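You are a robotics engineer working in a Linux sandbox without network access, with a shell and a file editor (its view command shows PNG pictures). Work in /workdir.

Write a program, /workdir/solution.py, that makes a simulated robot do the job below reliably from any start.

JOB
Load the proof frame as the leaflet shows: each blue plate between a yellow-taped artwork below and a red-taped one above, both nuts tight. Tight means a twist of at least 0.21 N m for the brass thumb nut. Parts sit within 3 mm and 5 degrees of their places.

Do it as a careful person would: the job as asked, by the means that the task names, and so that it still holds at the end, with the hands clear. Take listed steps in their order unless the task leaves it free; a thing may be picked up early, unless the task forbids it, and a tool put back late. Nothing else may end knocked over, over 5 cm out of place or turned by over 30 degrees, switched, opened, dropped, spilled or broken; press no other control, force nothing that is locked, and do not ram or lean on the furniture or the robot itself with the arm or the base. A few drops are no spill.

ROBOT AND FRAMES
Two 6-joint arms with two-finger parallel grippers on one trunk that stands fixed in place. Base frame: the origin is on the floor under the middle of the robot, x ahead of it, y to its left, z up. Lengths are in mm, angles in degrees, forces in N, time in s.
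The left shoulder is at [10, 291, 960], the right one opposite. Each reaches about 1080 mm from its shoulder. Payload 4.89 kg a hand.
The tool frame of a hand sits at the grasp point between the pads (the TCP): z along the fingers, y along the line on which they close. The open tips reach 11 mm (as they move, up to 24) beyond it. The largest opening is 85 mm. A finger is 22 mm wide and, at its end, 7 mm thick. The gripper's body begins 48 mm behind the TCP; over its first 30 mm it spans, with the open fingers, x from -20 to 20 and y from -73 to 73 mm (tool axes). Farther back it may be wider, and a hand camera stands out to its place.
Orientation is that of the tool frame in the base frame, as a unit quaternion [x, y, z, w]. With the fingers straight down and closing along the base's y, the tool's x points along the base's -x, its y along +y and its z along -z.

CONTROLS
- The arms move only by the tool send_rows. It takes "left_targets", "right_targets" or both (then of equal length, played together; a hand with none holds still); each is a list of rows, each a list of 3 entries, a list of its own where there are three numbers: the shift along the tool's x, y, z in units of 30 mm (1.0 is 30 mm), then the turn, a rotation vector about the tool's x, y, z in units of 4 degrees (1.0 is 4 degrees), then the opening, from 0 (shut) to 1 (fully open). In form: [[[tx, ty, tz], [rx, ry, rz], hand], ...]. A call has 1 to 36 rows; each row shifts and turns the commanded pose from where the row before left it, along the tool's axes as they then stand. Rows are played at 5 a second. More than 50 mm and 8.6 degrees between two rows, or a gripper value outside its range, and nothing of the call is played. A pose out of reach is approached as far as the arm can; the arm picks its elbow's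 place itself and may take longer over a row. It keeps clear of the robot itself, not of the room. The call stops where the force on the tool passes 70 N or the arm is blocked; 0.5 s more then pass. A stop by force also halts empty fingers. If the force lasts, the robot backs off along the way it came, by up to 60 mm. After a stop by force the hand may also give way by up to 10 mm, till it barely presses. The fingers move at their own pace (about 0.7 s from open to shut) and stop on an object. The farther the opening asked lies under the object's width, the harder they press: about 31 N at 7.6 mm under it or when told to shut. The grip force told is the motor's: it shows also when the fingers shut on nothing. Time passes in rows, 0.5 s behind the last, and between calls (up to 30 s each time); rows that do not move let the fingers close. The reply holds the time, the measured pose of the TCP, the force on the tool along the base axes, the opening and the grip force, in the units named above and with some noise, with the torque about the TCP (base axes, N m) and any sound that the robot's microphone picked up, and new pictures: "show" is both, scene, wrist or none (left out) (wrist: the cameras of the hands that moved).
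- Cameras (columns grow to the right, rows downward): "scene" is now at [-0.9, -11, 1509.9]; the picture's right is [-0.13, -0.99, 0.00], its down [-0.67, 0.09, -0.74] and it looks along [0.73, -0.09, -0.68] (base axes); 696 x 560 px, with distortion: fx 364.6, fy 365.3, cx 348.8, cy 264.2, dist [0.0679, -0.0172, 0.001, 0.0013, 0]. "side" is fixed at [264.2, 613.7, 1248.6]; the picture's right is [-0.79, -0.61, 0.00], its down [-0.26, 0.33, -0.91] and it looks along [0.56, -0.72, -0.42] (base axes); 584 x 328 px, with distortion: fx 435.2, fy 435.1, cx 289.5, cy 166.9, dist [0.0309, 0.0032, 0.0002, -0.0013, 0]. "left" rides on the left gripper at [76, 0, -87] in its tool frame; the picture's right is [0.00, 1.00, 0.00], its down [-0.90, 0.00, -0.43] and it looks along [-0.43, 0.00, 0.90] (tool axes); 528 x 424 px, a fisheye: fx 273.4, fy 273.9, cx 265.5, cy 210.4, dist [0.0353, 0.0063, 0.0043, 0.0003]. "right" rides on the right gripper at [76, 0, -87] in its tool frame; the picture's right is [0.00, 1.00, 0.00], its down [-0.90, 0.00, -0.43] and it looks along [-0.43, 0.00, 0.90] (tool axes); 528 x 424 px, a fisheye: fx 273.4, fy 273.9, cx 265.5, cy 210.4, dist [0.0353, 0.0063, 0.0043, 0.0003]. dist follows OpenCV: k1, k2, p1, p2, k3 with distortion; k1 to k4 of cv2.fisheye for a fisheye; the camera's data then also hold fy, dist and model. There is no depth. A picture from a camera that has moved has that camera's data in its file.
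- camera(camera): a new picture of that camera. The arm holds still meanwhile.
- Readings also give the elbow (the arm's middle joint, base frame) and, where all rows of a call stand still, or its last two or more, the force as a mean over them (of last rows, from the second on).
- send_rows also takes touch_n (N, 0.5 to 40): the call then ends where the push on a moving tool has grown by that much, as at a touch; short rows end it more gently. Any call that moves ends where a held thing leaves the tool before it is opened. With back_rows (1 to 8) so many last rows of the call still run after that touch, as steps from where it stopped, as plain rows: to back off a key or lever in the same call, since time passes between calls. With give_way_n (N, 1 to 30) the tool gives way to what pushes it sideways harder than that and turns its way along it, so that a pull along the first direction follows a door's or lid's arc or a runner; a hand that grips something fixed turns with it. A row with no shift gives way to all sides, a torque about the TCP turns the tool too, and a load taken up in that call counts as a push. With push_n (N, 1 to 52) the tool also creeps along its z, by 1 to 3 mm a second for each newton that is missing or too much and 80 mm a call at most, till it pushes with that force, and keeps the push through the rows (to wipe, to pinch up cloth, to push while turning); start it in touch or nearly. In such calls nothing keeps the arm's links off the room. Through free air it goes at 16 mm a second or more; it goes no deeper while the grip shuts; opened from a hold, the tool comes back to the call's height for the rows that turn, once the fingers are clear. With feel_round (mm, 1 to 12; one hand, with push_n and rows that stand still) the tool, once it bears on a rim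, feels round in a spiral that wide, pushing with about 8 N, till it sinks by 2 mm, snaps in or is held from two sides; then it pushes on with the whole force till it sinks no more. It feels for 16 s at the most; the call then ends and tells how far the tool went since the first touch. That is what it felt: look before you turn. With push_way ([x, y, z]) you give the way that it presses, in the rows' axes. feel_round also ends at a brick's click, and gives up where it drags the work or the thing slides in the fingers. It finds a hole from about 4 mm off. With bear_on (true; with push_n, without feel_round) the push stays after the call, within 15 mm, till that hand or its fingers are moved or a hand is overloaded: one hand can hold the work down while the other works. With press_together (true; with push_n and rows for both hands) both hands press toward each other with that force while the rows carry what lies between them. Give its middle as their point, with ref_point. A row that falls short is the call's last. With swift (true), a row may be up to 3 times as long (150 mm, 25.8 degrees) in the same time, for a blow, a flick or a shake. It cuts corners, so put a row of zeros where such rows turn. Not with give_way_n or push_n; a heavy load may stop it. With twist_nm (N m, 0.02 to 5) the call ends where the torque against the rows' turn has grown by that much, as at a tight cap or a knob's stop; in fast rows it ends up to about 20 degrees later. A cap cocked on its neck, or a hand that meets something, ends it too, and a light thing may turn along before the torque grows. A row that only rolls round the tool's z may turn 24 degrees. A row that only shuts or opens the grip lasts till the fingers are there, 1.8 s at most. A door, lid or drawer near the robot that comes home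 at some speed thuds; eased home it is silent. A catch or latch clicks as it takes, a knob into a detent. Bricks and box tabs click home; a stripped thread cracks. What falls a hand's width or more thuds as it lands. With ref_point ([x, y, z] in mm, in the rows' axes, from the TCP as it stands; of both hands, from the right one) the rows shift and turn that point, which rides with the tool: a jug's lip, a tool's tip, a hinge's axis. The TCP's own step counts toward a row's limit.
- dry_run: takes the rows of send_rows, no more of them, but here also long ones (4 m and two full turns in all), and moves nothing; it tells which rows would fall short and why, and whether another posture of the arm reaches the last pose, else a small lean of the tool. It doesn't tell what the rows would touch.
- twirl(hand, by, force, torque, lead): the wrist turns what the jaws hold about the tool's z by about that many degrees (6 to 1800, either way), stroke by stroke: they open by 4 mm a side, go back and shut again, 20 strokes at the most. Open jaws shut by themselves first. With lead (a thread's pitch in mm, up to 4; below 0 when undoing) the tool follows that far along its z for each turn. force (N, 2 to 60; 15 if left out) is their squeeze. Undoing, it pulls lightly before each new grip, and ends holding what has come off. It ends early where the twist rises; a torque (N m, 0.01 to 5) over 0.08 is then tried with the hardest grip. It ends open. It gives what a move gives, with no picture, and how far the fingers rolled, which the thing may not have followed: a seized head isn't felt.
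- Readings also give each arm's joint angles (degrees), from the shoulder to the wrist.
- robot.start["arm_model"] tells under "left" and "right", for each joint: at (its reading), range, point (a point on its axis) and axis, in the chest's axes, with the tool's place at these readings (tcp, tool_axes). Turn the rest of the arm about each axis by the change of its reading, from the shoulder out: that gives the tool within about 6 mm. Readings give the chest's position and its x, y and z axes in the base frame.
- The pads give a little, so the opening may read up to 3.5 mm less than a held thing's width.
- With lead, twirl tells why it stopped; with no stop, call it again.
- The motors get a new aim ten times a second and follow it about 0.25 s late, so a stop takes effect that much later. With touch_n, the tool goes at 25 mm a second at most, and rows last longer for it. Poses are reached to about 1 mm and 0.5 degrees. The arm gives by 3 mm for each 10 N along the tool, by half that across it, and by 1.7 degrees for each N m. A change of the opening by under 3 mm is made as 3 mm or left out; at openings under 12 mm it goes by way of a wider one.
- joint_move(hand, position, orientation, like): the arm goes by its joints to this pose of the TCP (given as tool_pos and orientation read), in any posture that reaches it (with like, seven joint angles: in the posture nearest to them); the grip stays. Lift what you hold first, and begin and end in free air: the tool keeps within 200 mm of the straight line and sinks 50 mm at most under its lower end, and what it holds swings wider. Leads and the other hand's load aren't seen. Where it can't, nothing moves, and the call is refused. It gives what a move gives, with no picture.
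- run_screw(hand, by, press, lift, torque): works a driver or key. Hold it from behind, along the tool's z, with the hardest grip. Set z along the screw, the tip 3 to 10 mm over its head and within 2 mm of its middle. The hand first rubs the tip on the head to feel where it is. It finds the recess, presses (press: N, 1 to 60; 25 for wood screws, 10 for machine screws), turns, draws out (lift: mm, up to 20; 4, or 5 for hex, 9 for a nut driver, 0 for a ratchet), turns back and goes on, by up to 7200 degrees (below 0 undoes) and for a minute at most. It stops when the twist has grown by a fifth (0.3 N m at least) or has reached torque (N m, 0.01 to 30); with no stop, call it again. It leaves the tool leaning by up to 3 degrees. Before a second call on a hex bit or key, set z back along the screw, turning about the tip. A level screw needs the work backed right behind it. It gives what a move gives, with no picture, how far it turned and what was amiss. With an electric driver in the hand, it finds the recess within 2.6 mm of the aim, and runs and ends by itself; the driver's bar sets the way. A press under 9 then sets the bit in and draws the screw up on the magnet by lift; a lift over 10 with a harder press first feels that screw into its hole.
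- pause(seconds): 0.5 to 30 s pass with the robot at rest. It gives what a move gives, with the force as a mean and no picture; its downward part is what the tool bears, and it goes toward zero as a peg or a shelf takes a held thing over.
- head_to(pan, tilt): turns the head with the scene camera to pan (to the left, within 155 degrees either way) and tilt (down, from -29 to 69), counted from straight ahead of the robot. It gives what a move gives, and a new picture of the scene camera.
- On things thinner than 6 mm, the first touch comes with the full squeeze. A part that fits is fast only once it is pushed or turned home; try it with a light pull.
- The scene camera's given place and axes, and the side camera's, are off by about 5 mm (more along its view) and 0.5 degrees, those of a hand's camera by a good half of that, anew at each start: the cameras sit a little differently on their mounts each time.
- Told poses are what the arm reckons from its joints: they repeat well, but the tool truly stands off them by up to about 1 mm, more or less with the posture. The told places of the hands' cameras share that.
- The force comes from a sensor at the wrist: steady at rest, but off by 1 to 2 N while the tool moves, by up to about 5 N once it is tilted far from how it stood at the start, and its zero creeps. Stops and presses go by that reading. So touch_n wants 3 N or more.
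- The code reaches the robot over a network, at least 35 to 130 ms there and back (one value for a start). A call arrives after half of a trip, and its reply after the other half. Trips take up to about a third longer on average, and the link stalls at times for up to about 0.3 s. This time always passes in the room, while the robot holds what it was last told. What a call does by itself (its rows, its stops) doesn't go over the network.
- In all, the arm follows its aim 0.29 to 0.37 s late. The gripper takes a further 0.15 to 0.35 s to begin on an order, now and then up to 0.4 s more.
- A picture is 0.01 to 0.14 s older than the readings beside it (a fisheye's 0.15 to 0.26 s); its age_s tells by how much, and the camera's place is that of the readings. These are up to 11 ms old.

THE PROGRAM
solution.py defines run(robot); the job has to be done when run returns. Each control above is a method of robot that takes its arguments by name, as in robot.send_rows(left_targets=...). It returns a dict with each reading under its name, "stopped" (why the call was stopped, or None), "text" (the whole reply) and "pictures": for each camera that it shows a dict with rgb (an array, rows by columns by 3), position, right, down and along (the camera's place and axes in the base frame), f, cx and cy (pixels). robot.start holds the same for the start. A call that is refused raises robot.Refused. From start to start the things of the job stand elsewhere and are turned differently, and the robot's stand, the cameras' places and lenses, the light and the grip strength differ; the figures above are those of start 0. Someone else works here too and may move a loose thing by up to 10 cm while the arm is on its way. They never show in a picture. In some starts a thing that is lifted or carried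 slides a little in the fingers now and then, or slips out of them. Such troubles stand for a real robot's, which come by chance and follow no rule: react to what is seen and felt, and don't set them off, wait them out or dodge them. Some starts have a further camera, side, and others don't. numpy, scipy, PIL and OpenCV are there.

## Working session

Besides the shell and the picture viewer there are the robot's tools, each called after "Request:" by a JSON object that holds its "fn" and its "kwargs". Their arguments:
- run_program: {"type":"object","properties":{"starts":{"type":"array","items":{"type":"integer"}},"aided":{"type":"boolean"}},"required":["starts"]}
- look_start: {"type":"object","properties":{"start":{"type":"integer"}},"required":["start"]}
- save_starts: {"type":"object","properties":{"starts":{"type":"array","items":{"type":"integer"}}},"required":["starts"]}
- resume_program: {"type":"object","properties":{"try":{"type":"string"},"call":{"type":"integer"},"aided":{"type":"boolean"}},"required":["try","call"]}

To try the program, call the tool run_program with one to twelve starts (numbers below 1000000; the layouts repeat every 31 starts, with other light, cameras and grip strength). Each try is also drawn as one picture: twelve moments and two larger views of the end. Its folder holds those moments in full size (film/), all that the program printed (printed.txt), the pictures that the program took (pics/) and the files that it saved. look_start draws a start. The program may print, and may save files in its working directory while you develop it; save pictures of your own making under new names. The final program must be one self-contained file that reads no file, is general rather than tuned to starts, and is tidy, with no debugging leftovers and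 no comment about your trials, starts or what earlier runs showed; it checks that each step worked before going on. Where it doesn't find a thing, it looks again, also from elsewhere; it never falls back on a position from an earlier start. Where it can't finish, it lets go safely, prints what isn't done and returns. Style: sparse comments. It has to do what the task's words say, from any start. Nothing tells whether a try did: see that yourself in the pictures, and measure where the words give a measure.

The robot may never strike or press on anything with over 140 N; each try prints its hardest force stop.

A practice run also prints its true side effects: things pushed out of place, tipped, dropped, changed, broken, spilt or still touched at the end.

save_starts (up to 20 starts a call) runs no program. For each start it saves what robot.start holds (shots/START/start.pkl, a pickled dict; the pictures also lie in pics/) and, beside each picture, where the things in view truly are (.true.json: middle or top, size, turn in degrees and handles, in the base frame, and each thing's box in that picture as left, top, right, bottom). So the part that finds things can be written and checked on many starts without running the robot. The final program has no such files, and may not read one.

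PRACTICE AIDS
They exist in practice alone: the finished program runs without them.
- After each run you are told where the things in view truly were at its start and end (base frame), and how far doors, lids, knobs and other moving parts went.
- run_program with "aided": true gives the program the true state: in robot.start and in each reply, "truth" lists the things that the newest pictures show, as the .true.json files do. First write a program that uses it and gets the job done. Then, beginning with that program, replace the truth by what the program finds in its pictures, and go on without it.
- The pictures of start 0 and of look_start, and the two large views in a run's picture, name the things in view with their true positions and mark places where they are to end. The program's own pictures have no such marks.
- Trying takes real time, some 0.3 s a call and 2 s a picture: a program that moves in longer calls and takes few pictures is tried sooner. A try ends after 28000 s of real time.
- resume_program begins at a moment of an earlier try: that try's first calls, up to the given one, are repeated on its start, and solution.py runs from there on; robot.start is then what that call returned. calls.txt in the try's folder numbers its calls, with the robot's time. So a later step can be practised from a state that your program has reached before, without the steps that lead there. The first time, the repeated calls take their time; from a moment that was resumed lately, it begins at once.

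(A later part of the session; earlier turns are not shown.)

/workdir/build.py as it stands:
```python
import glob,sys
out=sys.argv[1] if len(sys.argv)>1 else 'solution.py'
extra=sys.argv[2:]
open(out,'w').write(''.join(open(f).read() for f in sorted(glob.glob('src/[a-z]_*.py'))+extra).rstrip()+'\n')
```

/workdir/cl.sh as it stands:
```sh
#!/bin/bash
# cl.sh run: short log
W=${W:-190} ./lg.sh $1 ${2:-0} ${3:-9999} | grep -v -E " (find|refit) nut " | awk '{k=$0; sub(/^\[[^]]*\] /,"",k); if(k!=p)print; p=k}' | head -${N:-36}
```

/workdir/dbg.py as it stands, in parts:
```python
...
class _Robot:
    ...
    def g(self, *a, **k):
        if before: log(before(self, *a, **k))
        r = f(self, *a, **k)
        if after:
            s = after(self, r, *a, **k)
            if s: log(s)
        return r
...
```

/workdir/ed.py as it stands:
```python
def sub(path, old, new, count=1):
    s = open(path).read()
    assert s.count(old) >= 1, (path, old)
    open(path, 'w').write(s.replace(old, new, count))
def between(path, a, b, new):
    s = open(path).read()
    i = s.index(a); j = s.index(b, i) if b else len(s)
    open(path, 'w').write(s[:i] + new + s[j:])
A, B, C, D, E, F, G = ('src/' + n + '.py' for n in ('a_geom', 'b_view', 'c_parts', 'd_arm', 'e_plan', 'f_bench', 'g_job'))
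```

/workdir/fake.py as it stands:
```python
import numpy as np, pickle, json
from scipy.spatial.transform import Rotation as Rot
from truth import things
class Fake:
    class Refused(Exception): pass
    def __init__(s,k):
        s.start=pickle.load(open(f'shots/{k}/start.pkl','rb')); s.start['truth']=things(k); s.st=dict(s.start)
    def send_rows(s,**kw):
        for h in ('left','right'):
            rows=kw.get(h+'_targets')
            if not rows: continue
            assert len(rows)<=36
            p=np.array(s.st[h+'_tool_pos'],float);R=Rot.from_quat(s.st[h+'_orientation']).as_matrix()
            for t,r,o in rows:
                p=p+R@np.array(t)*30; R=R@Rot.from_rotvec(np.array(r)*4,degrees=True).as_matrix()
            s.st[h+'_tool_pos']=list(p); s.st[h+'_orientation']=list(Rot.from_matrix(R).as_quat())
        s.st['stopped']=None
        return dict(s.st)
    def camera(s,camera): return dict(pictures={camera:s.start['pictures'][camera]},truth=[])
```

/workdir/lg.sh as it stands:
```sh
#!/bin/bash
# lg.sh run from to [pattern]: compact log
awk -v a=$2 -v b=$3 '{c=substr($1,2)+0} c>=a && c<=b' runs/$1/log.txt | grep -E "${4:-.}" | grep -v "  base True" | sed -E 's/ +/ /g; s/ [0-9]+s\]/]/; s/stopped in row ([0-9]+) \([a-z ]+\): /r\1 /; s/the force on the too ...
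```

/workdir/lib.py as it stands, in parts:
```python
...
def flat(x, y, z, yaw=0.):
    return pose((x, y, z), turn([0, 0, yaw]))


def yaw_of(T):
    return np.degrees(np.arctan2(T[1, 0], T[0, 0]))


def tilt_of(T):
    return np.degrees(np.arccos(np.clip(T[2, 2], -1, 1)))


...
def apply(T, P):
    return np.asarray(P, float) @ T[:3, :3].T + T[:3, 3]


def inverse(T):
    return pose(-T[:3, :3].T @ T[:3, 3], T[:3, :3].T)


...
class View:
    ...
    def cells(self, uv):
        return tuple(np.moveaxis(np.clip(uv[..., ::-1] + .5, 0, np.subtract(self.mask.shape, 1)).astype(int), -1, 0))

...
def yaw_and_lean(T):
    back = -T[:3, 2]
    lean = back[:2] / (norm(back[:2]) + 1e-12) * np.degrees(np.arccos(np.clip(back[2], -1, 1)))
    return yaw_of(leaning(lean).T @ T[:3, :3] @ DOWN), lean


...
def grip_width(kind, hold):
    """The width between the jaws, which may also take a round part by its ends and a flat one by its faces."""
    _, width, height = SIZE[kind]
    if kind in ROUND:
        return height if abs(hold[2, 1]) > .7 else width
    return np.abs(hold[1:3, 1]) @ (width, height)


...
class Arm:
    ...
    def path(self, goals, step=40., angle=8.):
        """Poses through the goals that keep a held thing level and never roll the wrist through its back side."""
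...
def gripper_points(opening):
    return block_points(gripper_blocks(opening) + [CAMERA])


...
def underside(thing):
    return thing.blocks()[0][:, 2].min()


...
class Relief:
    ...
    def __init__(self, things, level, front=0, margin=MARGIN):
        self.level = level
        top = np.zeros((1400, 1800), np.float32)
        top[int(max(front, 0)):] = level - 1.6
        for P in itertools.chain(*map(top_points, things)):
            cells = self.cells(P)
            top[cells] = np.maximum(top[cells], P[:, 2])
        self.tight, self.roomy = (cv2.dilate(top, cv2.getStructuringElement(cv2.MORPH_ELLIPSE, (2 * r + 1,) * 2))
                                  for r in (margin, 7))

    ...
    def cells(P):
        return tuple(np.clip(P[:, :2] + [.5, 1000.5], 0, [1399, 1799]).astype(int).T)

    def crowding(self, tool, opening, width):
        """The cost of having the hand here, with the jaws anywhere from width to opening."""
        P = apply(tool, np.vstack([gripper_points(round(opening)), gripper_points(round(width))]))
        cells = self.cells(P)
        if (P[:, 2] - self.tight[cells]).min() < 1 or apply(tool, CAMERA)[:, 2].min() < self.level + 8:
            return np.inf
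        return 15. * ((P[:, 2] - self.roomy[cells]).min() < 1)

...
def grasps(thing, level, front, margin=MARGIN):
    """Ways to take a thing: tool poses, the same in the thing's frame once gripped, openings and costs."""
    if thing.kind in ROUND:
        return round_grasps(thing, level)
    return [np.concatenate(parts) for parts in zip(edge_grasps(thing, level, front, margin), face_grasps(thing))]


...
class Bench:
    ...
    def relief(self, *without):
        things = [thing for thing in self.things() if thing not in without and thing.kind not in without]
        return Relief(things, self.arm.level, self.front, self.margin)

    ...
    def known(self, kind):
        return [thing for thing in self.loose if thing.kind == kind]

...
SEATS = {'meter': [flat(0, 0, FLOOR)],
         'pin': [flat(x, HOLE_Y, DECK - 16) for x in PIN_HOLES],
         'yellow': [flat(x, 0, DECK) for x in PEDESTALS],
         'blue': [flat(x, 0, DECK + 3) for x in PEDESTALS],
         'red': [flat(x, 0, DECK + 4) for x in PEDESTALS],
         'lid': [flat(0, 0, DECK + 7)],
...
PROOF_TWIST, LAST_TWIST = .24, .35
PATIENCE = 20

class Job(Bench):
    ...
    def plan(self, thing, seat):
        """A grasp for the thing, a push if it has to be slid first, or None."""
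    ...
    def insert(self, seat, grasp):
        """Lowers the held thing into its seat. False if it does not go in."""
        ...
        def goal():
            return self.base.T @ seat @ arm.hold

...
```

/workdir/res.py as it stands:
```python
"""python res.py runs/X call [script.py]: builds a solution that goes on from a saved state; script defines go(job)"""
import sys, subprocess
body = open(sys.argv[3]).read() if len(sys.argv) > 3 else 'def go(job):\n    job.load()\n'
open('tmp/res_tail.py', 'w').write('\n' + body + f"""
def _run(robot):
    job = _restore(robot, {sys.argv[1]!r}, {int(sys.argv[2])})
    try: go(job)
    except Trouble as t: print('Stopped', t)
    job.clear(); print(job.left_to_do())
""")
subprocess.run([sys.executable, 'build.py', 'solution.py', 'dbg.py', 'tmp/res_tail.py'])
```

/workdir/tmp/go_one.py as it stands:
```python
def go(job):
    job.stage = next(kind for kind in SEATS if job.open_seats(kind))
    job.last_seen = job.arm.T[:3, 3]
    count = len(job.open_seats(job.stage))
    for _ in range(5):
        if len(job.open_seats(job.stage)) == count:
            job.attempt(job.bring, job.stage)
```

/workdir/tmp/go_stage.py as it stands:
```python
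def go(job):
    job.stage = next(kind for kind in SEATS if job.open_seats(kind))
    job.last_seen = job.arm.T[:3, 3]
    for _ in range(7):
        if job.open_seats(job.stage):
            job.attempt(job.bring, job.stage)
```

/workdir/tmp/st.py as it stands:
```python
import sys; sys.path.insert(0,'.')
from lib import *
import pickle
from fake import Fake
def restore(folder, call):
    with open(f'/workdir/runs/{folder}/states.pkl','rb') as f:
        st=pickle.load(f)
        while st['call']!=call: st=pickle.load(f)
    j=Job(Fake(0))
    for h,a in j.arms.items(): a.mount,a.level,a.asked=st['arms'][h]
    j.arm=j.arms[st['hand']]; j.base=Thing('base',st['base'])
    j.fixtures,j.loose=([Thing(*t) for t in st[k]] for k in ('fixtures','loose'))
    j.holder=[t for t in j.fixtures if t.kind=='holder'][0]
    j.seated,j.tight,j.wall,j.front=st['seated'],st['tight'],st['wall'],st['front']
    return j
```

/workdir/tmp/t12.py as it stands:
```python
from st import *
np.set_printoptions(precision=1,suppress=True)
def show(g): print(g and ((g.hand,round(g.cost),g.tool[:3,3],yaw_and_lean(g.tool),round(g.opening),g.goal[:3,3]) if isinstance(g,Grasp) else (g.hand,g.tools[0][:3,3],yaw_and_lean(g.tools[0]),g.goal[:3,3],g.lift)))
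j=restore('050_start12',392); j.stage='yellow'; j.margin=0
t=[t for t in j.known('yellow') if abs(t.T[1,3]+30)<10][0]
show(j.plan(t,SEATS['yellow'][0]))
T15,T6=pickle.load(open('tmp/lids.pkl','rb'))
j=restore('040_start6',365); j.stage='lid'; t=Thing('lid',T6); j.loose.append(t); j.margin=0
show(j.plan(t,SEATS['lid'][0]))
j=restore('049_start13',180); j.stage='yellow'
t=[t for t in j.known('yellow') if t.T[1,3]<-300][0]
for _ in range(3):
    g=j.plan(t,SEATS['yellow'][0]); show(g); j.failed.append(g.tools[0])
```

```bash
cd /workdir && cat > tmp/t12b.py <<'E'
from st import *
np.set_printoptions(precision=1,suppress=True)
j=restore('050_start12',392); j.stage='yellow'; j.margin=0
t=[t for t in j.known('yellow') if abs(t.T[1,3]+30)<10][0]
print(t.T[:3,3],underside(t),tilt_of(t.T),j.arm.level)
tools,holds,ops,costs=grasps(t,j.arm.level,j.front,0); r=j.relief(t); print(len(tools))
res=[]
for i in np.argsort(costs)[:6000]:
    w=grip_width('yellow',holds[i]); P=apply(tools[i],np.vstack([gripper_points(round(ops[i])),gripper_points(round(w))])); g=P[:,2]-r.tight[r.cells(P)]
    res.append((round(g.min(),1),(apply(inverse(j.base.T),P[g.argmin()])).round(1).tolist(),yaw_and_lean(tools[i]),round(ops[i]),round(costs[i])))
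for x in sorted(res,key=lambda x:-x[0])[:3]: print(x)
E
timeout 500 python tmp/t12b.py | sed 's/np.float64//g; s/array//g'; W=170 ./lg.sh 050_start12 386 400 "refit yellow"
```

```text
[771.3 -30.5 747. ] 739.5316365641767 15.121817297062096 739.8542349373104
9040
((0.1), [-133.2, -42.0, 13.1], ((86.28825816062958), ([-12. ,   0.8])), 70, 66)
((0.1), [-111.2, -42.1, 13.1], ((-93.71174183937042), ([-12. ,   0.8])), 70, 66)
((0.1), [-133.2, -42.0, 13.1], ((86.07802857897053), ([-11.8,   2.8])), 70, 68)
[386 p7] refit yellow [771.5 -30.2 747 ] y-93.7 t14.6 d [ 0.1 0.3 -0.5] [-1.6 -0.1 0 ] 1.0
[390 p9] refit yellow [770.8 -29.9 748.2] y-93.7 t15.1 d [-0.1 0 0.8] [-1.1 -0.3 0 ] 0.97
[392 p10] refit yellow [771.3 -30.5 747 ] y-93.7 t15.3 d [ 0.5 0.2 -1.2] [ 0.1 0.1 -0.1] 0.96
[394 p11] refit yellow [771.1 -30 746.7] y-93.6 t14.5 d [-0.4 -0.4 -0.2] [-0.6 0.1 0.1] 0.99
[398 p13] refit yellow [770.8 -30 747.3] y-93.7 t14.9 d [-0.5 -0.5 0.4] [-0.2 -0.2 0 ] 1.0
[400 p14] refit yellow [771.6 -30.4 746.8] y-93.7 t15 d [ 0.3 0.7 -0.7] [ 0.1 0.3 -0.1] 0.98
```

```bash
cd /workdir && cat > tmp/p8.py <<'E'
import sys; sys.path.insert(0,'.')
from ed import *
sub(E, "        self.level = level\n        top =", "        self.level, self.margin = level, margin\n        top =")
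sub(E, "if (P[:, 2] - self.tight[cells]).min() < 1 or", "if (P[:, 2] - self.tight[cells]).min() < self.margin - 1 or")
E
python tmp/p8.py; python build.py lib.py; timeout 500 python tmp/t12.py | sed 's/np.float64//g; s/array//g' | head -2; python res.py runs/034_start12 362 tmp/go_stage.py
```

```text
('right', 103, ([767.1, -30.2, 766.5]), ((86.28825816062958), ([-12. ,   0.8])), 70, ([838.9, -61.9, 768.9]))
('right', 134, ([ 930.1, -233.4,  770.9]), ((-93.9098014509041), ([ 10.4, -35.3])), 71, ([ 750.3, -144.9,  753.1]))
```

Request:
{"fn": "resume_program", "kwargs": {"try": "034_start12", "call": 362}}

```text
start 12: the program ran to its end; ended at 1071 s after 95 calls; force stops 0; side effects: none; picture: runs/051_start12/film.png
truly, at the start (base frame, mm): proof frame base middle [833.0, -157.0, 771.0], turned -93.0 degrees; yellow-taped lower artwork middle [673.0, 198.0, 755.0], turned -82.0 degrees; red-taped upper artwork middle [904.0, 170.0, 755.0], turned -94.0 degrees; small blue test plate middle [817.0, 205.0, 754.0], turned -91.0 degrees; register pin middle [700.0, 27.0, 757.0], turned -90.0 degrees; register pin middle [700.0, -18.0, 757.0], turned -90.0 degrees; yellow-taped lower artwork middle [908.0, -501.0, 755.0], turned -91.0 degrees; red-taped upper artwork middle [807.0, -501.0, 755.0], turned -96.0 degrees; small blue test plate middle [676.0, -468.0, 754.0], turned -94.0 degrees; register pin middle [700.0, -63.0, 757.0], turned -90.0 degrees; register pin middle [700.0, -108.0, 757.0], turned -90.0 degrees; orange light meter middle [693.0, -179.0, 750.0], turned 123.0 degrees; clear pressure lid middle [940.0, -150.0, 758.0], turned -90.0 degrees; brass thumb nut middle [710.0, -246.0, 747.0], turned -129.0 degrees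; brass thumb nut middle [674.0, -326.0, 747.0], turned -87.0 degrees
truly, at the end (base frame, mm): proof frame base middle [833.0, -157.0, 771.0], turned -93.0 degrees; yellow-taped lower artwork middle [764.0, -29.0, 741.0], turned -93.0 degrees; red-taped upper artwork middle [904.0, 170.0, 755.0], turned -94.0 degrees; small blue test plate middle [817.0, 205.0, 754.0], turned -91.0 degrees; register pin middle [858.0, -2.0, 770.0], turned 171.0 degrees; register pin middle [851.0, -124.0, 770.0], turned -48.0 degrees; yellow-taped lower artwork middle [828.0, -251.0, 770.0], turned -93.0 degrees; red-taped upper artwork middle [807.0, -501.0, 755.0], turned -96.0 degrees; small blue test plate middle [676.0, -468.0, 754.0], turned -94.0 degrees; register pin middle [846.0, -192.0, 770.0], turned -139.0 degrees; register pin middle [840.0, -313.0, 770.0], turned -63.0 degrees; orange light meter middle [833.0, -156.0, 763.0], turned -46.0 degrees; clear pressure lid middle [940.0, -150.0, 758.0], turned -90.0 degrees; brass thumb nut middle [710.0, -246.0, 747.0], turned -129.0 degrees; brass thumb nut middle [674.0, -326.0, 747.0], turned -87.0 degrees; red mesh tin middle [755.0, 690.0, 749.0], turned -90.0 degrees
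Trying again: there is no safe way to take the yellow-taped artwork
Trying again: the grip missed the yellow-taped artwork
Trying again: there is no safe way to take the yellow-taped artwork
Trying again: the grip missed the yellow-taped artwork
Trying again: there is no safe way to take the yellow-taped artwork
Trying again: the grip missed the yellow-taped artwork
['1 x yellow-taped artwork', '2 x blue plate', '2 x red-taped artwork', '1 x lid', '2 x thumb nut', 'tightening 2 x thumb nut']
```

```bash
cd /workdir && N=70 W=170 ./cl.sh 051_start12 385 | grep -v -E "refit|touch|find (red|blue)"; python res.py runs/034_start13 140 tmp/go_stage.py
```

```text
[390 p9] NO PLAN
[390 p9] TROUBLE there is no safe way to take the yellow-taped artwork
[390 p9] RECOVER
[392 p10] find yellow ['[ 827 -251.7 770.1] y-93.2 t0.4 s1.00', '[771.3 -30.9 746.5] y-93.7 t14.3 s0.97']
[392 p10] == bring yellow
[392 p10] plan yellow [771.3 -30.9 746.5] y-93.7 t14.3 -> right c105 [767 -30.6 766.5] y86 l[-12 0.8] o70 hold[0 0.7 20.5] goal [839 -61.8 768.9] y-93.5 t0 end [839.7 -61
[400 p13] plan yellow [770.8 -29.6 747.5] y-93.7 t15.3 -> right c92 [766.7 -29.4 766.5] y86 l[-12 0.8] o70 hold[0 1 19.4] goal [839 -61.8 768.9] y-93.5 t0 end [840 -61.8 
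[405 p13] {} [767.1, -28.9, 771.7] F [-0.6, 0.2, 0.1] op 50.8 r20 the held thing left the tool
[405 p13] TROUBLE the grip missed the yellow-taped artwork
[405 p13] RECOVER
[408 p14] find yellow ['[ 827.4 -251.5 769.7] y-93.2 t0.5 s1.00', '[770.9 -30.1 746.7] y-93.7 t14.9 s0.96']
[408 p14] == bring yellow
[408 p14] NO PLAN
[414 p17] NO PLAN
[414 p17] TROUBLE there is no safe way to take the yellow-taped artwork
[414 p17] RECOVER
[416 p18] find yellow ['[ 827.8 -251.5 769.6] y-93.2 t0.6 s1.00', '[771.3 -29.9 746.8] y-93.6 t14.4 s0.96']
[416 p18] == bring yellow
[416 p18] plan yellow [771.3 -29.9 746.8] y-93.6 t14.4 -> right c98 [767.1 -29.7 766.5] y-94 l[-12 0.7] o70 hold[-0.1 0.8 20.2] goal [839 -61.8 768.9] y-93.5 t0 end [839.
[424 p21] plan yellow [770.3 -29.6 747.4] y-93.7 t15 -> right c90 [766.2 -29.3 766.5] y-94 l[-12 0.8] o70 hold[0 1 19.5] goal [839 -61.8 768.9] y-93.5 t0 end [840 -61.8 7
[429 p21] {} [766.5, -28.9, 770.3] F [-0.9, 0.2, 2.1] op 48.8 r20 the held thing left the tool
[429 p21] TROUBLE the grip missed the yellow-taped artwork
[429 p21] RECOVER
[432 p22] find yellow ['[ 827.4 -251.3 769.7] y-93.2 t0.3 s1.00', '[767.9 -29.8 746 ] y-93.3 t13.8 s0.96']
[432 p22] == bring yellow
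[432 p22] NO PLAN
[438 p25] NO PLAN
[438 p25] TROUBLE there is no safe way to take the yellow-taped artwork
[438 p25] RECOVER
[440 p26] find yellow ['[ 827.2 -251.4 769.9] y-93.3 t0.4 s1.00', '[768.1 -29.7 746.3] y-93.3 t14.5 s0.97']
[440 p26] == bring yellow
[440 p26] plan yellow [768.1 -29.7 746.3] y-93.3 t14.5 -> right c118 [764.6 -14.5 766.5] y87 l[-12 0.7] o70 hold[-15.1 0.8 20.6] goal [839 -61.8 768.9] y-93.5 t0 end [840
[448 p29] plan yellow [767.4 -29.2 747.2] y-93.3 t14.6 -> right c94 [762.4 -44 766.5] y87 l[-12 0.7] o70 hold[15 0.8 19.7] goal [839 -61.8 768.9] y-93.5 t0 end [838.9 -76
[453 p29] {} [762.5, -44, 769.6] F [0.1, 0.4, 2] op 50.8 r21 the held thing left the tool
[453 p29] TROUBLE the grip missed the yellow-taped artwork
[453 p29] RECOVER
[456 p30] find yellow ['[764.4 -29.4 739.5] y-93.3 t0.5 s1.00', '[ 828 -251.3 768.9] y-93.2 t0.4 s1.00']
```

Request:
{"fn": "resume_program", "kwargs": {"try": "034_start13", "call": 140}}

```text
start 13: the program ran to its end; ended at 509 s after 105 calls; force stops 0; side effects: none; picture: runs/052_start13/film.png
truly, at the start (base frame, mm): proof frame base middle [823.0, -138.0, 771.0], turned -92.0 degrees; yellow-taped lower artwork middle [689.0, 206.0, 755.0], turned -89.0 degrees; red-taped upper artwork middle [893.0, 164.0, 755.0], turned -89.0 degrees; small blue test plate middle [811.0, 168.0, 754.0], turned -90.0 degrees; register pin middle [700.0, 27.0, 757.0], turned -90.0 degrees; register pin middle [700.0, -18.0, 757.0], turned -90.0 degrees; yellow-taped lower artwork middle [926.0, -503.0, 755.0], turned -92.0 degrees; red-taped upper artwork middle [821.0, -497.0, 755.0], turned -90.0 degrees; small blue test plate middle [691.0, -505.0, 754.0], turned -81.0 degrees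; register pin middle [700.0, -63.0, 757.0], turned -90.0 degrees; register pin middle [700.0, -108.0, 757.0], turned -90.0 degrees; orange light meter middle [657.0, -237.0, 750.0], turned -58.0 degrees; clear pressure lid middle [940.0, -150.0, 758.0], turned -90.0 degrees; brass thumb nut middle [701.0, -163.0, 747.0], turned -46.0 degrees; brass thumb nut middle [726.0, -380.0, 747.0], turned -96.0 degrees
truly, at the end (base frame, mm): proof frame base middle [823.0, -138.0, 771.0], turned -92.0 degrees; yellow-taped lower artwork middle [827.0, -43.0, 770.0], turned -92.0 degrees; red-taped upper artwork middle [893.0, 164.0, 755.0], turned -89.0 degrees; small blue test plate middle [811.0, 168.0, 754.0], turned -90.0 degrees; register pin middle [845.0, 18.0, 770.0], turned -167.0 degrees; register pin middle [840.0, -105.0, 770.0], turned -47.0 degrees; yellow-taped lower artwork middle [820.0, -233.0, 770.0], turned -92.0 degrees; red-taped upper artwork middle [820.0, -504.0, 755.0], turned -93.0 degrees; small blue test plate middle [691.0, -505.0, 754.0], turned -81.0 degrees; register pin middle [838.0, -173.0, 770.0], turned -137.0 degrees; register pin middle [833.0, -294.0, 770.0], turned -62.0 degrees; orange light meter middle [823.0, -138.0, 763.0], turned 36.0 degrees; clear pressure lid middle [700.0, -95.0, 758.0], turned 90.0 degrees; brass thumb nut middle [701.0, -163.0, 748.0], turned -46.0 degrees; brass thumb nut middle [726.0, -380.0, 747.0], turned -96.0 degrees; red mesh tin middle [755.0, 690.0, 749.0], turned -90.0 degrees
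Trying again: something is in the way of the fingers
['2 x blue plate', '2 x red-taped artwork', '1 x lid', '2 x thumb nut', 'tightening 2 x thumb nut']
```

```bash
cd /workdir && N=90 W=170 ./cl.sh 052_start13 166 | grep -v -E "refit|touch|find (red|blue)"; python res.py runs/034_start6 363 tmp/go_one.py
```

```text
[166 p8] == bring yellow
[166 p8] PUSH yellow [ 872.2 -351.9 749 ] y-102.1 t19.6 -> right [ 833.4 -344.1 781.5] y8 l[21.8 3 ] goal [ 896.7 -357.2 739.4] y-102.1 t0.0
[173 p11] PUSH yellow [ 872.4 -352.1 748.8] y-102.1 t19.5 -> right [ 833.6 -344.2 781.3] y8 l[21.8 3 ] goal [ 896.9 -357.3 739.4] y-102.1 t0.0
[176 p11] TROUBLE something is in the way of the fingers
[176 p11] RECOVER
[180 p12] find yellow ['[ 872.5 -351.7 749 ] y-102.1 t19.3 s0.96']
[180 p12] == bring yellow
[180 p12] PUSH yellow [ 872.5 -351.7 749 ] y-102.1 t19.3 -> right [ 873.1 -262.5 778.9] y-102 l[-0.8 -3.9] goal [ 872.1 -375.9 739.4] y-98.6 t0.0
[186 p15] PUSH yellow [ 872.6 -351.7 749.1] y-102.1 t19.2 -> right [ 873.3 -262.6 779.2] y-102 l[-0.8 -3.9] goal [ 872.2 -376 739.4] y-98.7 t0.0
[198 p18] PUSH yellow [ 876.8 -367.7 747.6] y-95.9 t16.9 -> right [ 831.7 -363 777.3] y-6 l[ 4 -0.4] goal [ 901.7 -370.3 739.4] y-95.9 t0.0
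[206 p19] plan yellow [ 889.7 -367.8 739.3] y-96 t0.1 -> right c22 [ 889.7 -367.8 759.2] y84 l[0 0] o70 hold[ 0 0 19.9] goal [ 819.7 -233.1 768.4] y-92.3 t0 end [ 819.7 -
[215 p20] took yellow op 56.1 hold [-0.4 -0.1 20.5]
[221 p21] insert True err [-0.1 0.3 0.3] [0.2 0 0.1]
[224 p22] lies_right yellow True [-0.3 0.2 0.1]
[224 p22] == bring yellow
[224 p22] plan yellow [688.2 205.6 752.3] y-89.1 t0.6 -> right c25 [688.4 198.6 765.9] y91 l[0 0] o70 hold[ 6.9 0 13.7] goal [827.3 -43.2 768.4] y-92.3 t0 end [827 -50.1 
[227 p23] plan yellow [689.2 205.6 753.7] y-89.3 t0.3 -> right c25 [689.3 198.6 767.4] y91 l[0 0] o70 hold[ 7 0.1 13.7] goal [827.3 -43.2 768.4] y-92.3 t0 end [827 -50.2 
[235 p24] took yellow op 56.1 hold [ 6.8 0 14.1]
[241 p25] insert True err [-0.4 -0.2 0.5] [0.2 0.3 0.2]
[244 p26] lies_right yellow True [-0.5 0 0.2]
[245 p26] end 234 cpu 39
```

Request:
{"fn": "resume_program", "kwargs": {"try": "034_start6", "call": 363}}

```text
start 6: the program ran to its end; ended at 1035 s after 93 calls; force stops 0; side effects: none; picture: runs/053_start6/film.png
truly, at the start (base frame, mm): proof frame base middle [868.0, -230.0, 771.0], turned -91.0 degrees; yellow-taped lower artwork middle [744.0, 150.0, 755.0], turned -95.0 degrees; red-taped upper artwork middle [955.0, 135.0, 755.0], turned -90.0 degrees; small blue test plate middle [845.0, 75.0, 752.0], turned -95.0 degrees; register pin middle [750.0, -23.0, 757.0], turned -90.0 degrees; register pin middle [750.0, -68.0, 757.0], turned -90.0 degrees; yellow-taped lower artwork middle [955.0, -535.0, 755.0], turned -90.0 degrees; red-taped upper artwork middle [880.0, -555.0, 755.0], turned -92.0 degrees; small blue test plate middle [740.0, -551.0, 754.0], turned -92.0 degrees; register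 pin middle [750.0, -113.0, 757.0], turned -90.0 degrees; register pin middle [750.0, -158.0, 757.0], turned -90.0 degrees; orange light meter middle [769.0, -235.0, 750.0], turned -79.0 degrees; clear pressure lid middle [990.0, -200.0, 758.0], turned -90.0 degrees; brass thumb nut middle [772.0, -300.0, 747.0], turned 63.0 degrees; brass thumb nut middle [725.0, -380.0, 747.0], turned 154.0 degrees
truly, at the end (base frame, mm): proof frame base middle [868.0, -230.0, 771.0], turned -91.0 degrees; yellow-taped lower artwork middle [868.0, -135.0, 770.0], turned -91.0 degrees; red-taped upper artwork middle [868.0, -134.0, 774.0], turned -91.0 degrees; small blue test plate middle [868.0, -134.0, 772.0], turned -90.0 degrees; register pin middle [885.0, -74.0, 770.0], turned -165.0 degrees; register pin middle [884.0, -196.0, 770.0], turned -46.0 degrees; yellow-taped lower artwork middle [866.0, -324.0, 770.0], turned -91.0 degrees; red-taped upper artwork middle [866.0, -324.0, 774.0], turned -91.0 degrees; small blue test plate middle [866.0, -324.0, 772.0], turned -91.0 degrees; register pin middle [883.0, -264.0, 770.0], turned -136.0 degrees; register pin middle [881.0, -386.0, 770.0], turned -61.0 degrees; orange light meter middle [867.0, -230.0, 763.0], turned 11.0 degrees; clear pressure lid middle [868.0, -229.0, 780.0], turned -91.0 degrees; brass thumb nut middle [772.0, -300.0, 747.0], turned 63.0 degrees; brass thumb nut middle [725.0, -380.0, 747.0], turned 154.0 degrees
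Trying again: there is no safe way to take the lid
Trying again: something is in the way of the fingers
Trying again: there is no safe way to take the lid
['2 x thumb nut', 'tightening 2 x thumb nut']
```

```bash
cd /workdir && N=90 W=170 ./cl.sh 053_start6 | grep -v -E "refit|find"
```

```text
[365 p2] == bring lid
[365 p2] SWEEP ('lid',)
[373 p6] NO PLAN
[381 p10] NO PLAN
[381 p10] TROUBLE there is no safe way to take the lid
[381 p10] RECOVER
[383 p11] == bring lid
[383 p11] plan lid [ 924.8 -222.3 748.8] y90 t19.6 -> right c134 [ 930 -233.6 770.7] y-94 l[ 10.4 -35.2] o71 hold[-11.1 0 22.6] goal [ 750.3 -144.9 753.1] y-90 t0 end [ 7
[391 p15] plan lid [ 924.8 -222.2 749.4] y-90.1 t19.5 -> right c134 [ 930 -233.5 771.4] y-94 l[ 10.4 -35.2] o71 hold[11.2 0 22.6] goal [ 750.3 -144.9 753.1] y90 t0 end [ 
[394 p15] {'touch_n': 5} [929.2, -233.4, 775.7] F [-0.4, -1.4, 1.6] op 71.2 r9 touch
[394 p15] TROUBLE something is in the way of the fingers
[394 p15] RECOVER
[397 p16] == bring lid
[397 p16] NO PLAN
[405 p20] NO PLAN
[405 p20] TROUBLE there is no safe way to take the lid
[405 p20] RECOVER
[407 p21] == bring lid
[407 p21] plan lid [ 925.2 -222.7 749 ] y90.2 t19.5 -> right c141 [ 929.2 -225.2 769.6] y-91 l[ 8.7 -20.1] o61 hold[-2.3 3.1 20.7] goal [ 750.3 -144.9 753.1] y-90 t0 end 
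[415 p25] plan lid [ 925 -222 748.7] y-90.1 t19.3 -> right c141 [ 928.9 -224.6 769.3] y-92 l[ 8.6 -20.1] o61 hold[ 2.5 -3 20.8] goal [ 750.3 -144.9 753.1] y-90 t0 end [ 7
[422 p26] took lid op 56.4 hold [ 2.7 -3.2 21.6]
[422 p26] SET ASIDE
[426 p26] {'touch_n': 4} [752.2, -147.9, 777.7] F [-0.5, -1, -1.1] op 56.4 r22 touch
[428 p26] == bring lid
[428 p26] plan lid [ 750.3 -144.9 753.1] y-90 t0 -> right c7 [ 750.3 -144.9 768.9] y90 l[0 0] o70 hold[ 0 0 15.8] goal [ 867.7 -229.7 775.1] y-90.7 t0 end [ 867.7 -229.7 
[433 p28] plan lid [ 752.2 -146.9 753.1] y-89.7 t0 -> right c7 [ 752.2 -146.9 768.9] y90 l[0 0] o70 hold[ 0 0 15.8] goal [ 868.2 -229.9 775.1] y-90.7 t0 end [ 868.2 -229.
[440 p29] took lid op 56 hold [ 0.8 0 15.7]
[444 p30] base False [ 868.2 -229.9 739.1] y-90.7 t0.0
[451 p31] {'touch_n': 4.5} [867.7, -230.5, 791.4] F [-0.6, 0.1, -1.7] op 56 r17 touch
[451 p31] insert True err [-0.3 -0.5 0.6] [-0.2 0.5 0.4]
[455 p32] lies_right lid True [-0.7 0.1 0 ]
[456 p32] end 307 cpu 95
```

```bash
cd /workdir; sed -i 's/^PATIENCE = 20/PATIENCE = 30/' src/g_job.py && python build.py lib.py && cat > tmp/t12c.py <<'E'
from st import *
np.set_printoptions(precision=1,suppress=True)
def show(g): print(g and ((g.hand,round(g.cost),g.tool[:3,3],yaw_and_lean(g.tool),round(g.opening),g.goal[:3,3]) if isinstance(g,Grasp) else ('push',g.hand,g.tools[0][:3,3],g.goal[:3,3],round(yaw_of(g.goal)),g.lift)))
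j=restore('050_start12',392); j.stage='yellow'
t=[t for t in j.known('yellow') if abs(t.T[1,3]+30)<10][0]; t.T=flat(764.4,-29.4,739.8,-93.3)
for _ in range(6):
    g=j.plan(t,SEATS['yellow'][0]); show(g)
    if not isinstance(g,Push): break
    t.T=g.goal
E
timeout 500 python tmp/t12c.py | sed 's/np.float64//g; s/array//g'; ./lg.sh 035_start44 0 999 "== |survey" | cut -c1-400 | uniq -f 2; W=700 ./lg.sh 035_start44 0 999 "survey"
```

```text
('push', 'right', ([751. ,  50.8, 766. ]), ([757. , -37.3, 739.9]), -87, 0)
('right', 92, ([754.1,  23.6, 761.9]), ((-87.27574984929967), ([  0.8, -16. ])), 63, ([729.5, 185.1, 753.9]))
[34 p16] survey holder [700.2 -40.4 739.5] y90.1 t0.0; stand [ 940 -150.2 739.5] y-90 t0.0; leaflet [ 988 -150.2 739.5] y-90 t54.0; rack [ 797.4 -593.3 739.5] y-0.1 t0.0; rack
[34 p16] == bring meter
[54 p20] == bring pin
[122 p36] == bring yellow
[162 p44] == bring blue
[203 p52] == bring red
[244 p60] == bring lid
[270 p66] == bring nut
[309 p74] == tighten [-182 0 52.5]
[327 p76] == tighten [182 0 52.5]
[34 p16] survey holder [700.2 -40.4 739.5] y90.1 t0.0; stand [ 940 -150.2 739.5] y-90 t0.0; leaflet [ 988 -150.2 739.5] y-90 t54.0; rack [ 797.4 -593.3 739.5] y-0.1 t0.0; rack [804.4 184.8 739.5] y-0.3 t0.0; lid [ 940 -150.2 753.5] y90 t0.0; meter [ 655.6 -236.8 739.5] y0 t0.0; blue [ 689.5 -505.7 752.4] y-81.5 t0.6; nut [ 725.7 -380.5 739.5] y0 t0.0; yellow [ 926.2 -504 752.5] y-91.9 t0.6; red [ 820.9 -498.1 752.5] y-89.6 t0.2; nut [ 699.9 -163.1 739.5] y0 t0.0; yellow [689.1 206 752.9] y-89.5 t0.6; blue [811.1 168.2 754 ] y-90.2 t1.1; red [893.3 163.6 753.3] y-88.8 t0.3
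```

```bash
cd /workdir && ls && wc -l src/*.py && cat src/a_geom.py src/b_view.py
```

```text
build.py
cl.sh
crop.py
dbg.py
ds.py
dv.py
ed.py
exp1.py
exp2.py
exp3.py
exp4.py
exp5.py
exp6.py
exp7.py
exp8.py
exp_common.py
fake.py
inject.py
lg.sh
lib.py
lib0.py
mont.py
old
pics
res.py
runs
rv.py
shots
solution.py
src
start0
strays.py
t2.py
t3.py
t_cal.py
t_find.py
t_plan.py
t_round.py
t_stray.py
tmp
truth.py
vt.py
   84 src/a_geom.py
  211 src/b_view.py
  216 src/c_parts.py
  167 src/c_round.py
  161 src/d_arm.py
  321 src/e_plan.py
  344 src/f_bench.py
  577 src/g_job.py
 2081 total
"""Loads the proof frame: meter, pins, artworks and plates, lid, thumb nuts."""
import collections
import contextlib
import copy
import functools
import heapq
import itertools
import math

import cv2
import numpy as np
from scipy import ndimage
from scipy.optimize import least_squares, nnls
from scipy.spatial.distance import cdist
from scipy.spatial.transform import Rotation

HANDS = ('left', 'right')
SIDE = {'left': 1, 'right': -1}
SHOULDER = {hand: np.array([60., 420. * SIDE[hand], 960.]) for hand in HANDS}
BENCH = 740.
UP = np.array([0., 0., 1.])
DOWN = np.diag([-1., 1., -1.])


# ---------------------------------------------------------------- geometry

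def turn(vector):
    return Rotation.from_rotvec(vector, degrees=True).as_matrix()


def turn_vector(R):
    return Rotation.from_matrix(R).as_rotvec(degrees=True)


def pose(p=(0, 0, 0), R=np.eye(3)):
    T = np.eye(4)
    T[:3, :3], T[:3, 3] = R, p
    return T


def flat(x, y, z, yaw=0.):
    return pose((x, y, z), turn([0, 0, yaw]))


def yaw_of(T):
    return np.degrees(np.arctan2(T[1, 0], T[0, 0]))


def tilt_of(T):
    return np.degrees(np.arccos(np.clip(T[2, 2], -1, 1)))


def wrap(angle):
    return (angle + 180) % 360 - 180


def apply(T, P):
    return np.asarray(P, float) @ T[:3, :3].T + T[:3, 3]


def inverse(T):
    return pose(-T[:3, :3].T @ T[:3, 3], T[:3, :3].T)


def nudge(T, step):
    """T shifted and turned along its own axes."""
    return T @ pose(step[:3], turn(step[3:6]))


def shifted(T, offset):
    return pose(T[:3, 3] + offset, T[:3, :3])


def raised(T, height):
    return shifted(T, height * UP)


def norm(v):
    return np.linalg.norm(v, axis=-1)


def apart(A, B):
    return norm(A[:2, 3] - B[:2, 3])


# ---------------------------------------------------------------- pictures

def tip_length(opening):
    """How far the fingertips reach beyond the TCP."""
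    return np.interp(opening, [0, 15, 29, 40, 56, 70, 85], [23.8, 24.2, 23.5, 22.5, 19.8, 16.2, 10.9])


def gripper_blocks(opening):
    """The gripper as blocks (the four corners of one end, then of the other) in the tool frame."""
    tip, w = tip_length(opening), opening / 2

    def block(*levels):
        return [(sx * x, y, z) for x, ys, z in levels for sx in (-1, 1) for y in ys]

    blocks = [block((15, (-38, 38), -56), (37, (-38, 38), -70)), block((37, (-38, 38), -70), (38, (-42, 42), -140))]
    for s in (-1, 1):
        blocks.append(block((11, (s * w, s * (w + 7)), tip), (11, (s * w, s * (w + 7)), tip - 18)))
        blocks.append(block((11, (s * w, s * (w + 7)), tip - 18), (14, (s * w, s * (w + 22)), tip - 40)))
        blocks.append(block((16, (s * (w + 1), s * (w + 24)), tip - 41), (20, (s * 10, s * (45 + w * .6)), -66)))
    return [np.array(b, float) for b in blocks]


class View:
    """A picture, the pose of its camera and the pixels that show the room."""

    def __init__(self, picture, tool=None, mount=None, opening=85):
        self.f = np.array([picture['f'], picture['fy']])
        self.centre = np.array([picture['cx'], picture['cy']])
        self.dist = np.array(picture['dist'], float)
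        self.fisheye = picture['model'] == 'fisheye'
        self.tool = tool
        self.T = camera_pose(picture) if tool is None else tool @ mount
        rgb = picture['rgb'].astype(np.float32)
        v, u = np.indices(rgb.shape[:2])
        self.mask = np.hypot(u - self.centre[0], v - self.centre[1]) < .575 * rgb.shape[1]
        self.mask[:3], self.mask[-3:], self.mask[:, :3], self.mask[:, -3:] = False, False, False, False
        if tool is not None:
            self.mask = self.without([apply(tool, block) for block in gripper_blocks(opening)], 4).mask
        self.rgb = rgb / self.white(rgb)

    def without(self, blocks, margin=2):
        """This view with blocks blanked out."""
        hidden = np.zeros(self.mask.shape, np.uint8)
        for corners in blocks:
            steps = np.linspace(0, 1, 2 + int(np.ptp(corners, axis=0).max() / 20))
            for pair in zip(steps, steps[1:]):
                piece = np.vstack([corners[:4] + s * (corners[4:] - corners[:4]) for s in pair])
                uv = self.project((piece[:, None] + piece[None]).reshape(-1, 3) / 2)
                cv2.fillConvexPoly(hidden, cv2.convexHull(uv.round().astype(np.int32)), 1)
        view = copy.copy(self)
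        view.mask = self.mask & (cv2.dilate(hidden, np.ones((2 * margin + 1,) * 2, np.uint8)) == 0)
        return view

    def white(self, rgb):
        """The colour of the pale surfaces, which make up most of a picture."""
        seen = rgb[self.mask][::7] + 1
        level = seen.mean(1)
        pale = (level > np.percentile(level, 45)) & (np.ptp(seen, axis=1) < .35 * level)
        return np.median(seen[pale] if pale.sum() > 50 else seen, axis=0)

    def pixels(self, c):
        d = self.dist
        if self.fisheye:
            r = np.hypot(c[..., 0], c[..., 1]) + 1e-9
            a = np.arctan2(r, c[..., 2])
            q = a * a
            xy = c[..., :2] * (a * (1 + q * (d[0] + q * (d[1] + q * (d[2] + q * d[3])))) / r)[..., None]
        else:
            x, y = np.moveaxis(np.clip(c[..., :2] / np.maximum(c[..., 2:], 1), -1.7, 1.7), -1, 0)
            q = x * x + y * y
            k = 1 + q * (d[0] + q * (d[1] + q * d[4]))
            xy = np.stack([x * k + 2 * d[2] * x * y + d[3] * (q + 2 * x * x),
                           y * k + 2 * d[3] * x * y + d[2] * (q + 2 * y * y)], -1)
        return xy * self.f + self.centre

    def project(self, P):
        return self.pixels(apply(inverse(self.T), P))

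    def cells(self, uv):
        return tuple(np.moveaxis(np.clip(uv[..., ::-1] + .5, 0, np.subtract(self.mask.shape, 1)).astype(int), -1, 0))

    def read(self, uv):
        """Colours at pixel positions (rows x columns x 2), and whether they show the room."""
        uv = np.ascontiguousarray(uv, np.float32)
        values = cv2.remap(self.rgb, uv, None, cv2.INTER_LINEAR)
        return values, cv2.remap(self.mask.view(np.uint8), uv, None, cv2.INTER_NEAREST) > 0

    def colours(self, P):
        values, seen = self.read(self.project(P)[None])
        return values[0], seen[0]


def camera_pose(picture):
    axes = np.array([picture['right'], picture['down'], picture['along']], float).T
    return pose(picture['position'], Rotation.from_matrix(axes).as_matrix())


# ---------------------------------------------------------------- fitting outlines

# An outline is an array with a row for each edge point: place (3), outward normal (3),
# colour weights that are higher inside than outside (3), height of the wall below (or, if negative, above) the edge.
BRIGHT = np.array([1., 1., 1.]) / 3
DARK = -BRIGHT


def line(a, b, tone, wall=0., step=3.):
    """An edge from a to b with the inside on its left."""
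    a, b = np.array(a, float), np.array(b, float)
    n = max(2, int(norm(b - a) / step))
    P = a + np.linspace(1.5, norm(b - a) - 1.5, n)[:, None] * (b - a) / norm(b - a)
    out = np.cross(b - a, UP) / norm(b - a)
    return np.hstack([P, np.tile(np.r_[out, tone, wall], (n, 1))])


def rectangle(x0, x1, y0, y1, z, tone, wall=0., step=3.):
    corners = [(x0, y0, z), (x1, y0, z), (x1, y1, z), (x0, y1, z)]
    return np.vstack([line(a, b, tone, wall, step) for a, b in zip(corners, corners[1:] + corners[:1])])


def circle(x, y, z, r, tone, wall=0., count=24, span=(0, 360)):
    a = np.radians(np.linspace(*span, count, endpoint=False))
    out = np.stack([np.cos(a), np.sin(a), 0 * a], 1)
    return np.hstack([[x, y, z] + r * out, out, np.tile(np.r_[tone, wall], (count, 1))])


def trace(view, T, outline):
    """The outline in the picture: pixels, directions along and out, and which edges stand clear of their walls."""
    P, out = outline[:, :3], outline[:, 3:6]
    uv = view.project(apply(T, P))
    along = view.project(apply(T, P + np.cross(UP, out) * .2)) - uv
    along /= norm(along)[:, None] + 1e-9
    normal = along[:, ::-1] * [1, -1]
    normal *= np.sign(((view.project(apply(T, P + out * .2)) - uv) * normal).sum(1))[:, None]
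    wall = ((view.project(apply(T, P - UP * outline[:, 9:10])) - uv) * normal).sum(1)
    return uv, along, normal, (wall < .4) | ((wall > 3.5) & (outline[:, 6:9].sum(1) > .5))


def find_edges(view, T, outline, reach, least=.025):
    """Where the outline's edges are in the picture: rows used, pixels, normals, and how many were in view."""
    uv, along, normal, clear = trace(view, T, outline)
    offsets = np.arange(-reach - 1.5, reach + 1.6, .5)
    grid = uv[:, None] + offsets[:, None] * normal[:, None]
    strips = [view.read(grid + k * along[:, None]) for k in (-1, 0, 1)]
    profile = sum((values * outline[:, None, 6:9]).sum(2) for values, _ in strips) / 3
    middle = len(offsets) // 2
    seen = clear & strips[1][1][:, middle - 3:middle + 4].all(1)
    slope = -ndimage.gaussian_filter1d(profile, 1.3, axis=1, order=1, mode='nearest') * 2
    slope[~ndimage.binary_erosion(strips[1][1], np.ones((1, 5)), border_value=1)] = 0
    peaks = (slope[:, 1:-1] >= slope[:, :-2]) & (slope[:, 1:-1] > slope[:, 2:])
    merit = np.where(peaks, slope[:, 1:-1], 0) * np.exp(-(offsets[1:-1] / (reach + 1)) ** 2)
    best = merit.argmax(1) + 1
    rows = np.arange(len(outline))
    a, b, c = (slope[rows, best + k] for k in (-1, 0, 1))
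    shift = offsets[best] + .25 * (a - c) / np.minimum(a - 2 * b + c, -1e-9)
    used = seen & (merit.max(1) > 0) & (b > least)
    return used, (uv + shift[:, None] * normal)[used], normal[used], seen.sum()


def fit(views, T, outline, free=(0, 1, 5), reaches=(8, 4, 2), slack=(30, 30, 30, 15, 15, 15), least=.35):
    """Moves T along its free axes until the outline lies on the pictures' edges.

    Returns the pose and the share of the edge points in view that agree with it."""
    free, start = list(free), T
    slack = np.array(slack, float)[free]

    def moved(x):
        step = np.zeros(6)
        step[free] = x
        return nudge(start, step)

    x, share = np.zeros(len(free)), 0.
    for reach in reaches:
        found = [(v, *find_edges(v, moved(x), outline, reach)) for v in views]

        def misfit(x):
            T = moved(x)
            return np.concatenate([((v.project(apply(T, outline[used, :3])) - uv) * normal).sum(1)
                                   for v, used, uv, normal, _ in found] + [x / slack])

        result = least_squares(misfit, x, loss='cauchy', f_scale=reach / 5, max_nfev=15)
        x = result.x
        in_view = sum(f[4] for f in found)
        share = (np.abs(result.fun[:-len(x)]) < .8).sum() / max(in_view, least * len(outline))
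    return moved(x), share


def calibrate(views, mount, T, outline):
    """Fits the camera's mount on the hand together with the pose of a level thing seen from several sides."""
    slack = np.array([4, 4, 3, .4, .4, .4, 30, 30, 2, 15])

    def moved(x):
        for v in views:
            v.T = v.tool @ nudge(mount, x)
        return nudge(T, [*x[6:9], 0, 0, x[9]])

    x = np.zeros(10)
    found = [(v, *find_edges(v, fit([v], T, outline, reaches=(16, 8, 4))[0], outline, 3)) for v in views]
    for reach in (20, 6, 3, 2):
        if reach < 20:
            found = [(v, *find_edges(v, moved(x), outline, reach)) for v in views]

        def misfit(x):
            thing = moved(x)
            return np.concatenate([((v.project(apply(thing, outline[used, :3])) - uv) * normal).sum(1)
                                   for v, used, uv, normal, _ in found] + [x / slack])

        result = least_squares(misfit, x, loss='cauchy', f_scale=reach / 5, max_nfev=15)
        x = result.x
    return nudge(mount, x), moved(x), (np.abs(result.fun) < .8).sum() / max(sum(f[4] for f in found), 200)
```

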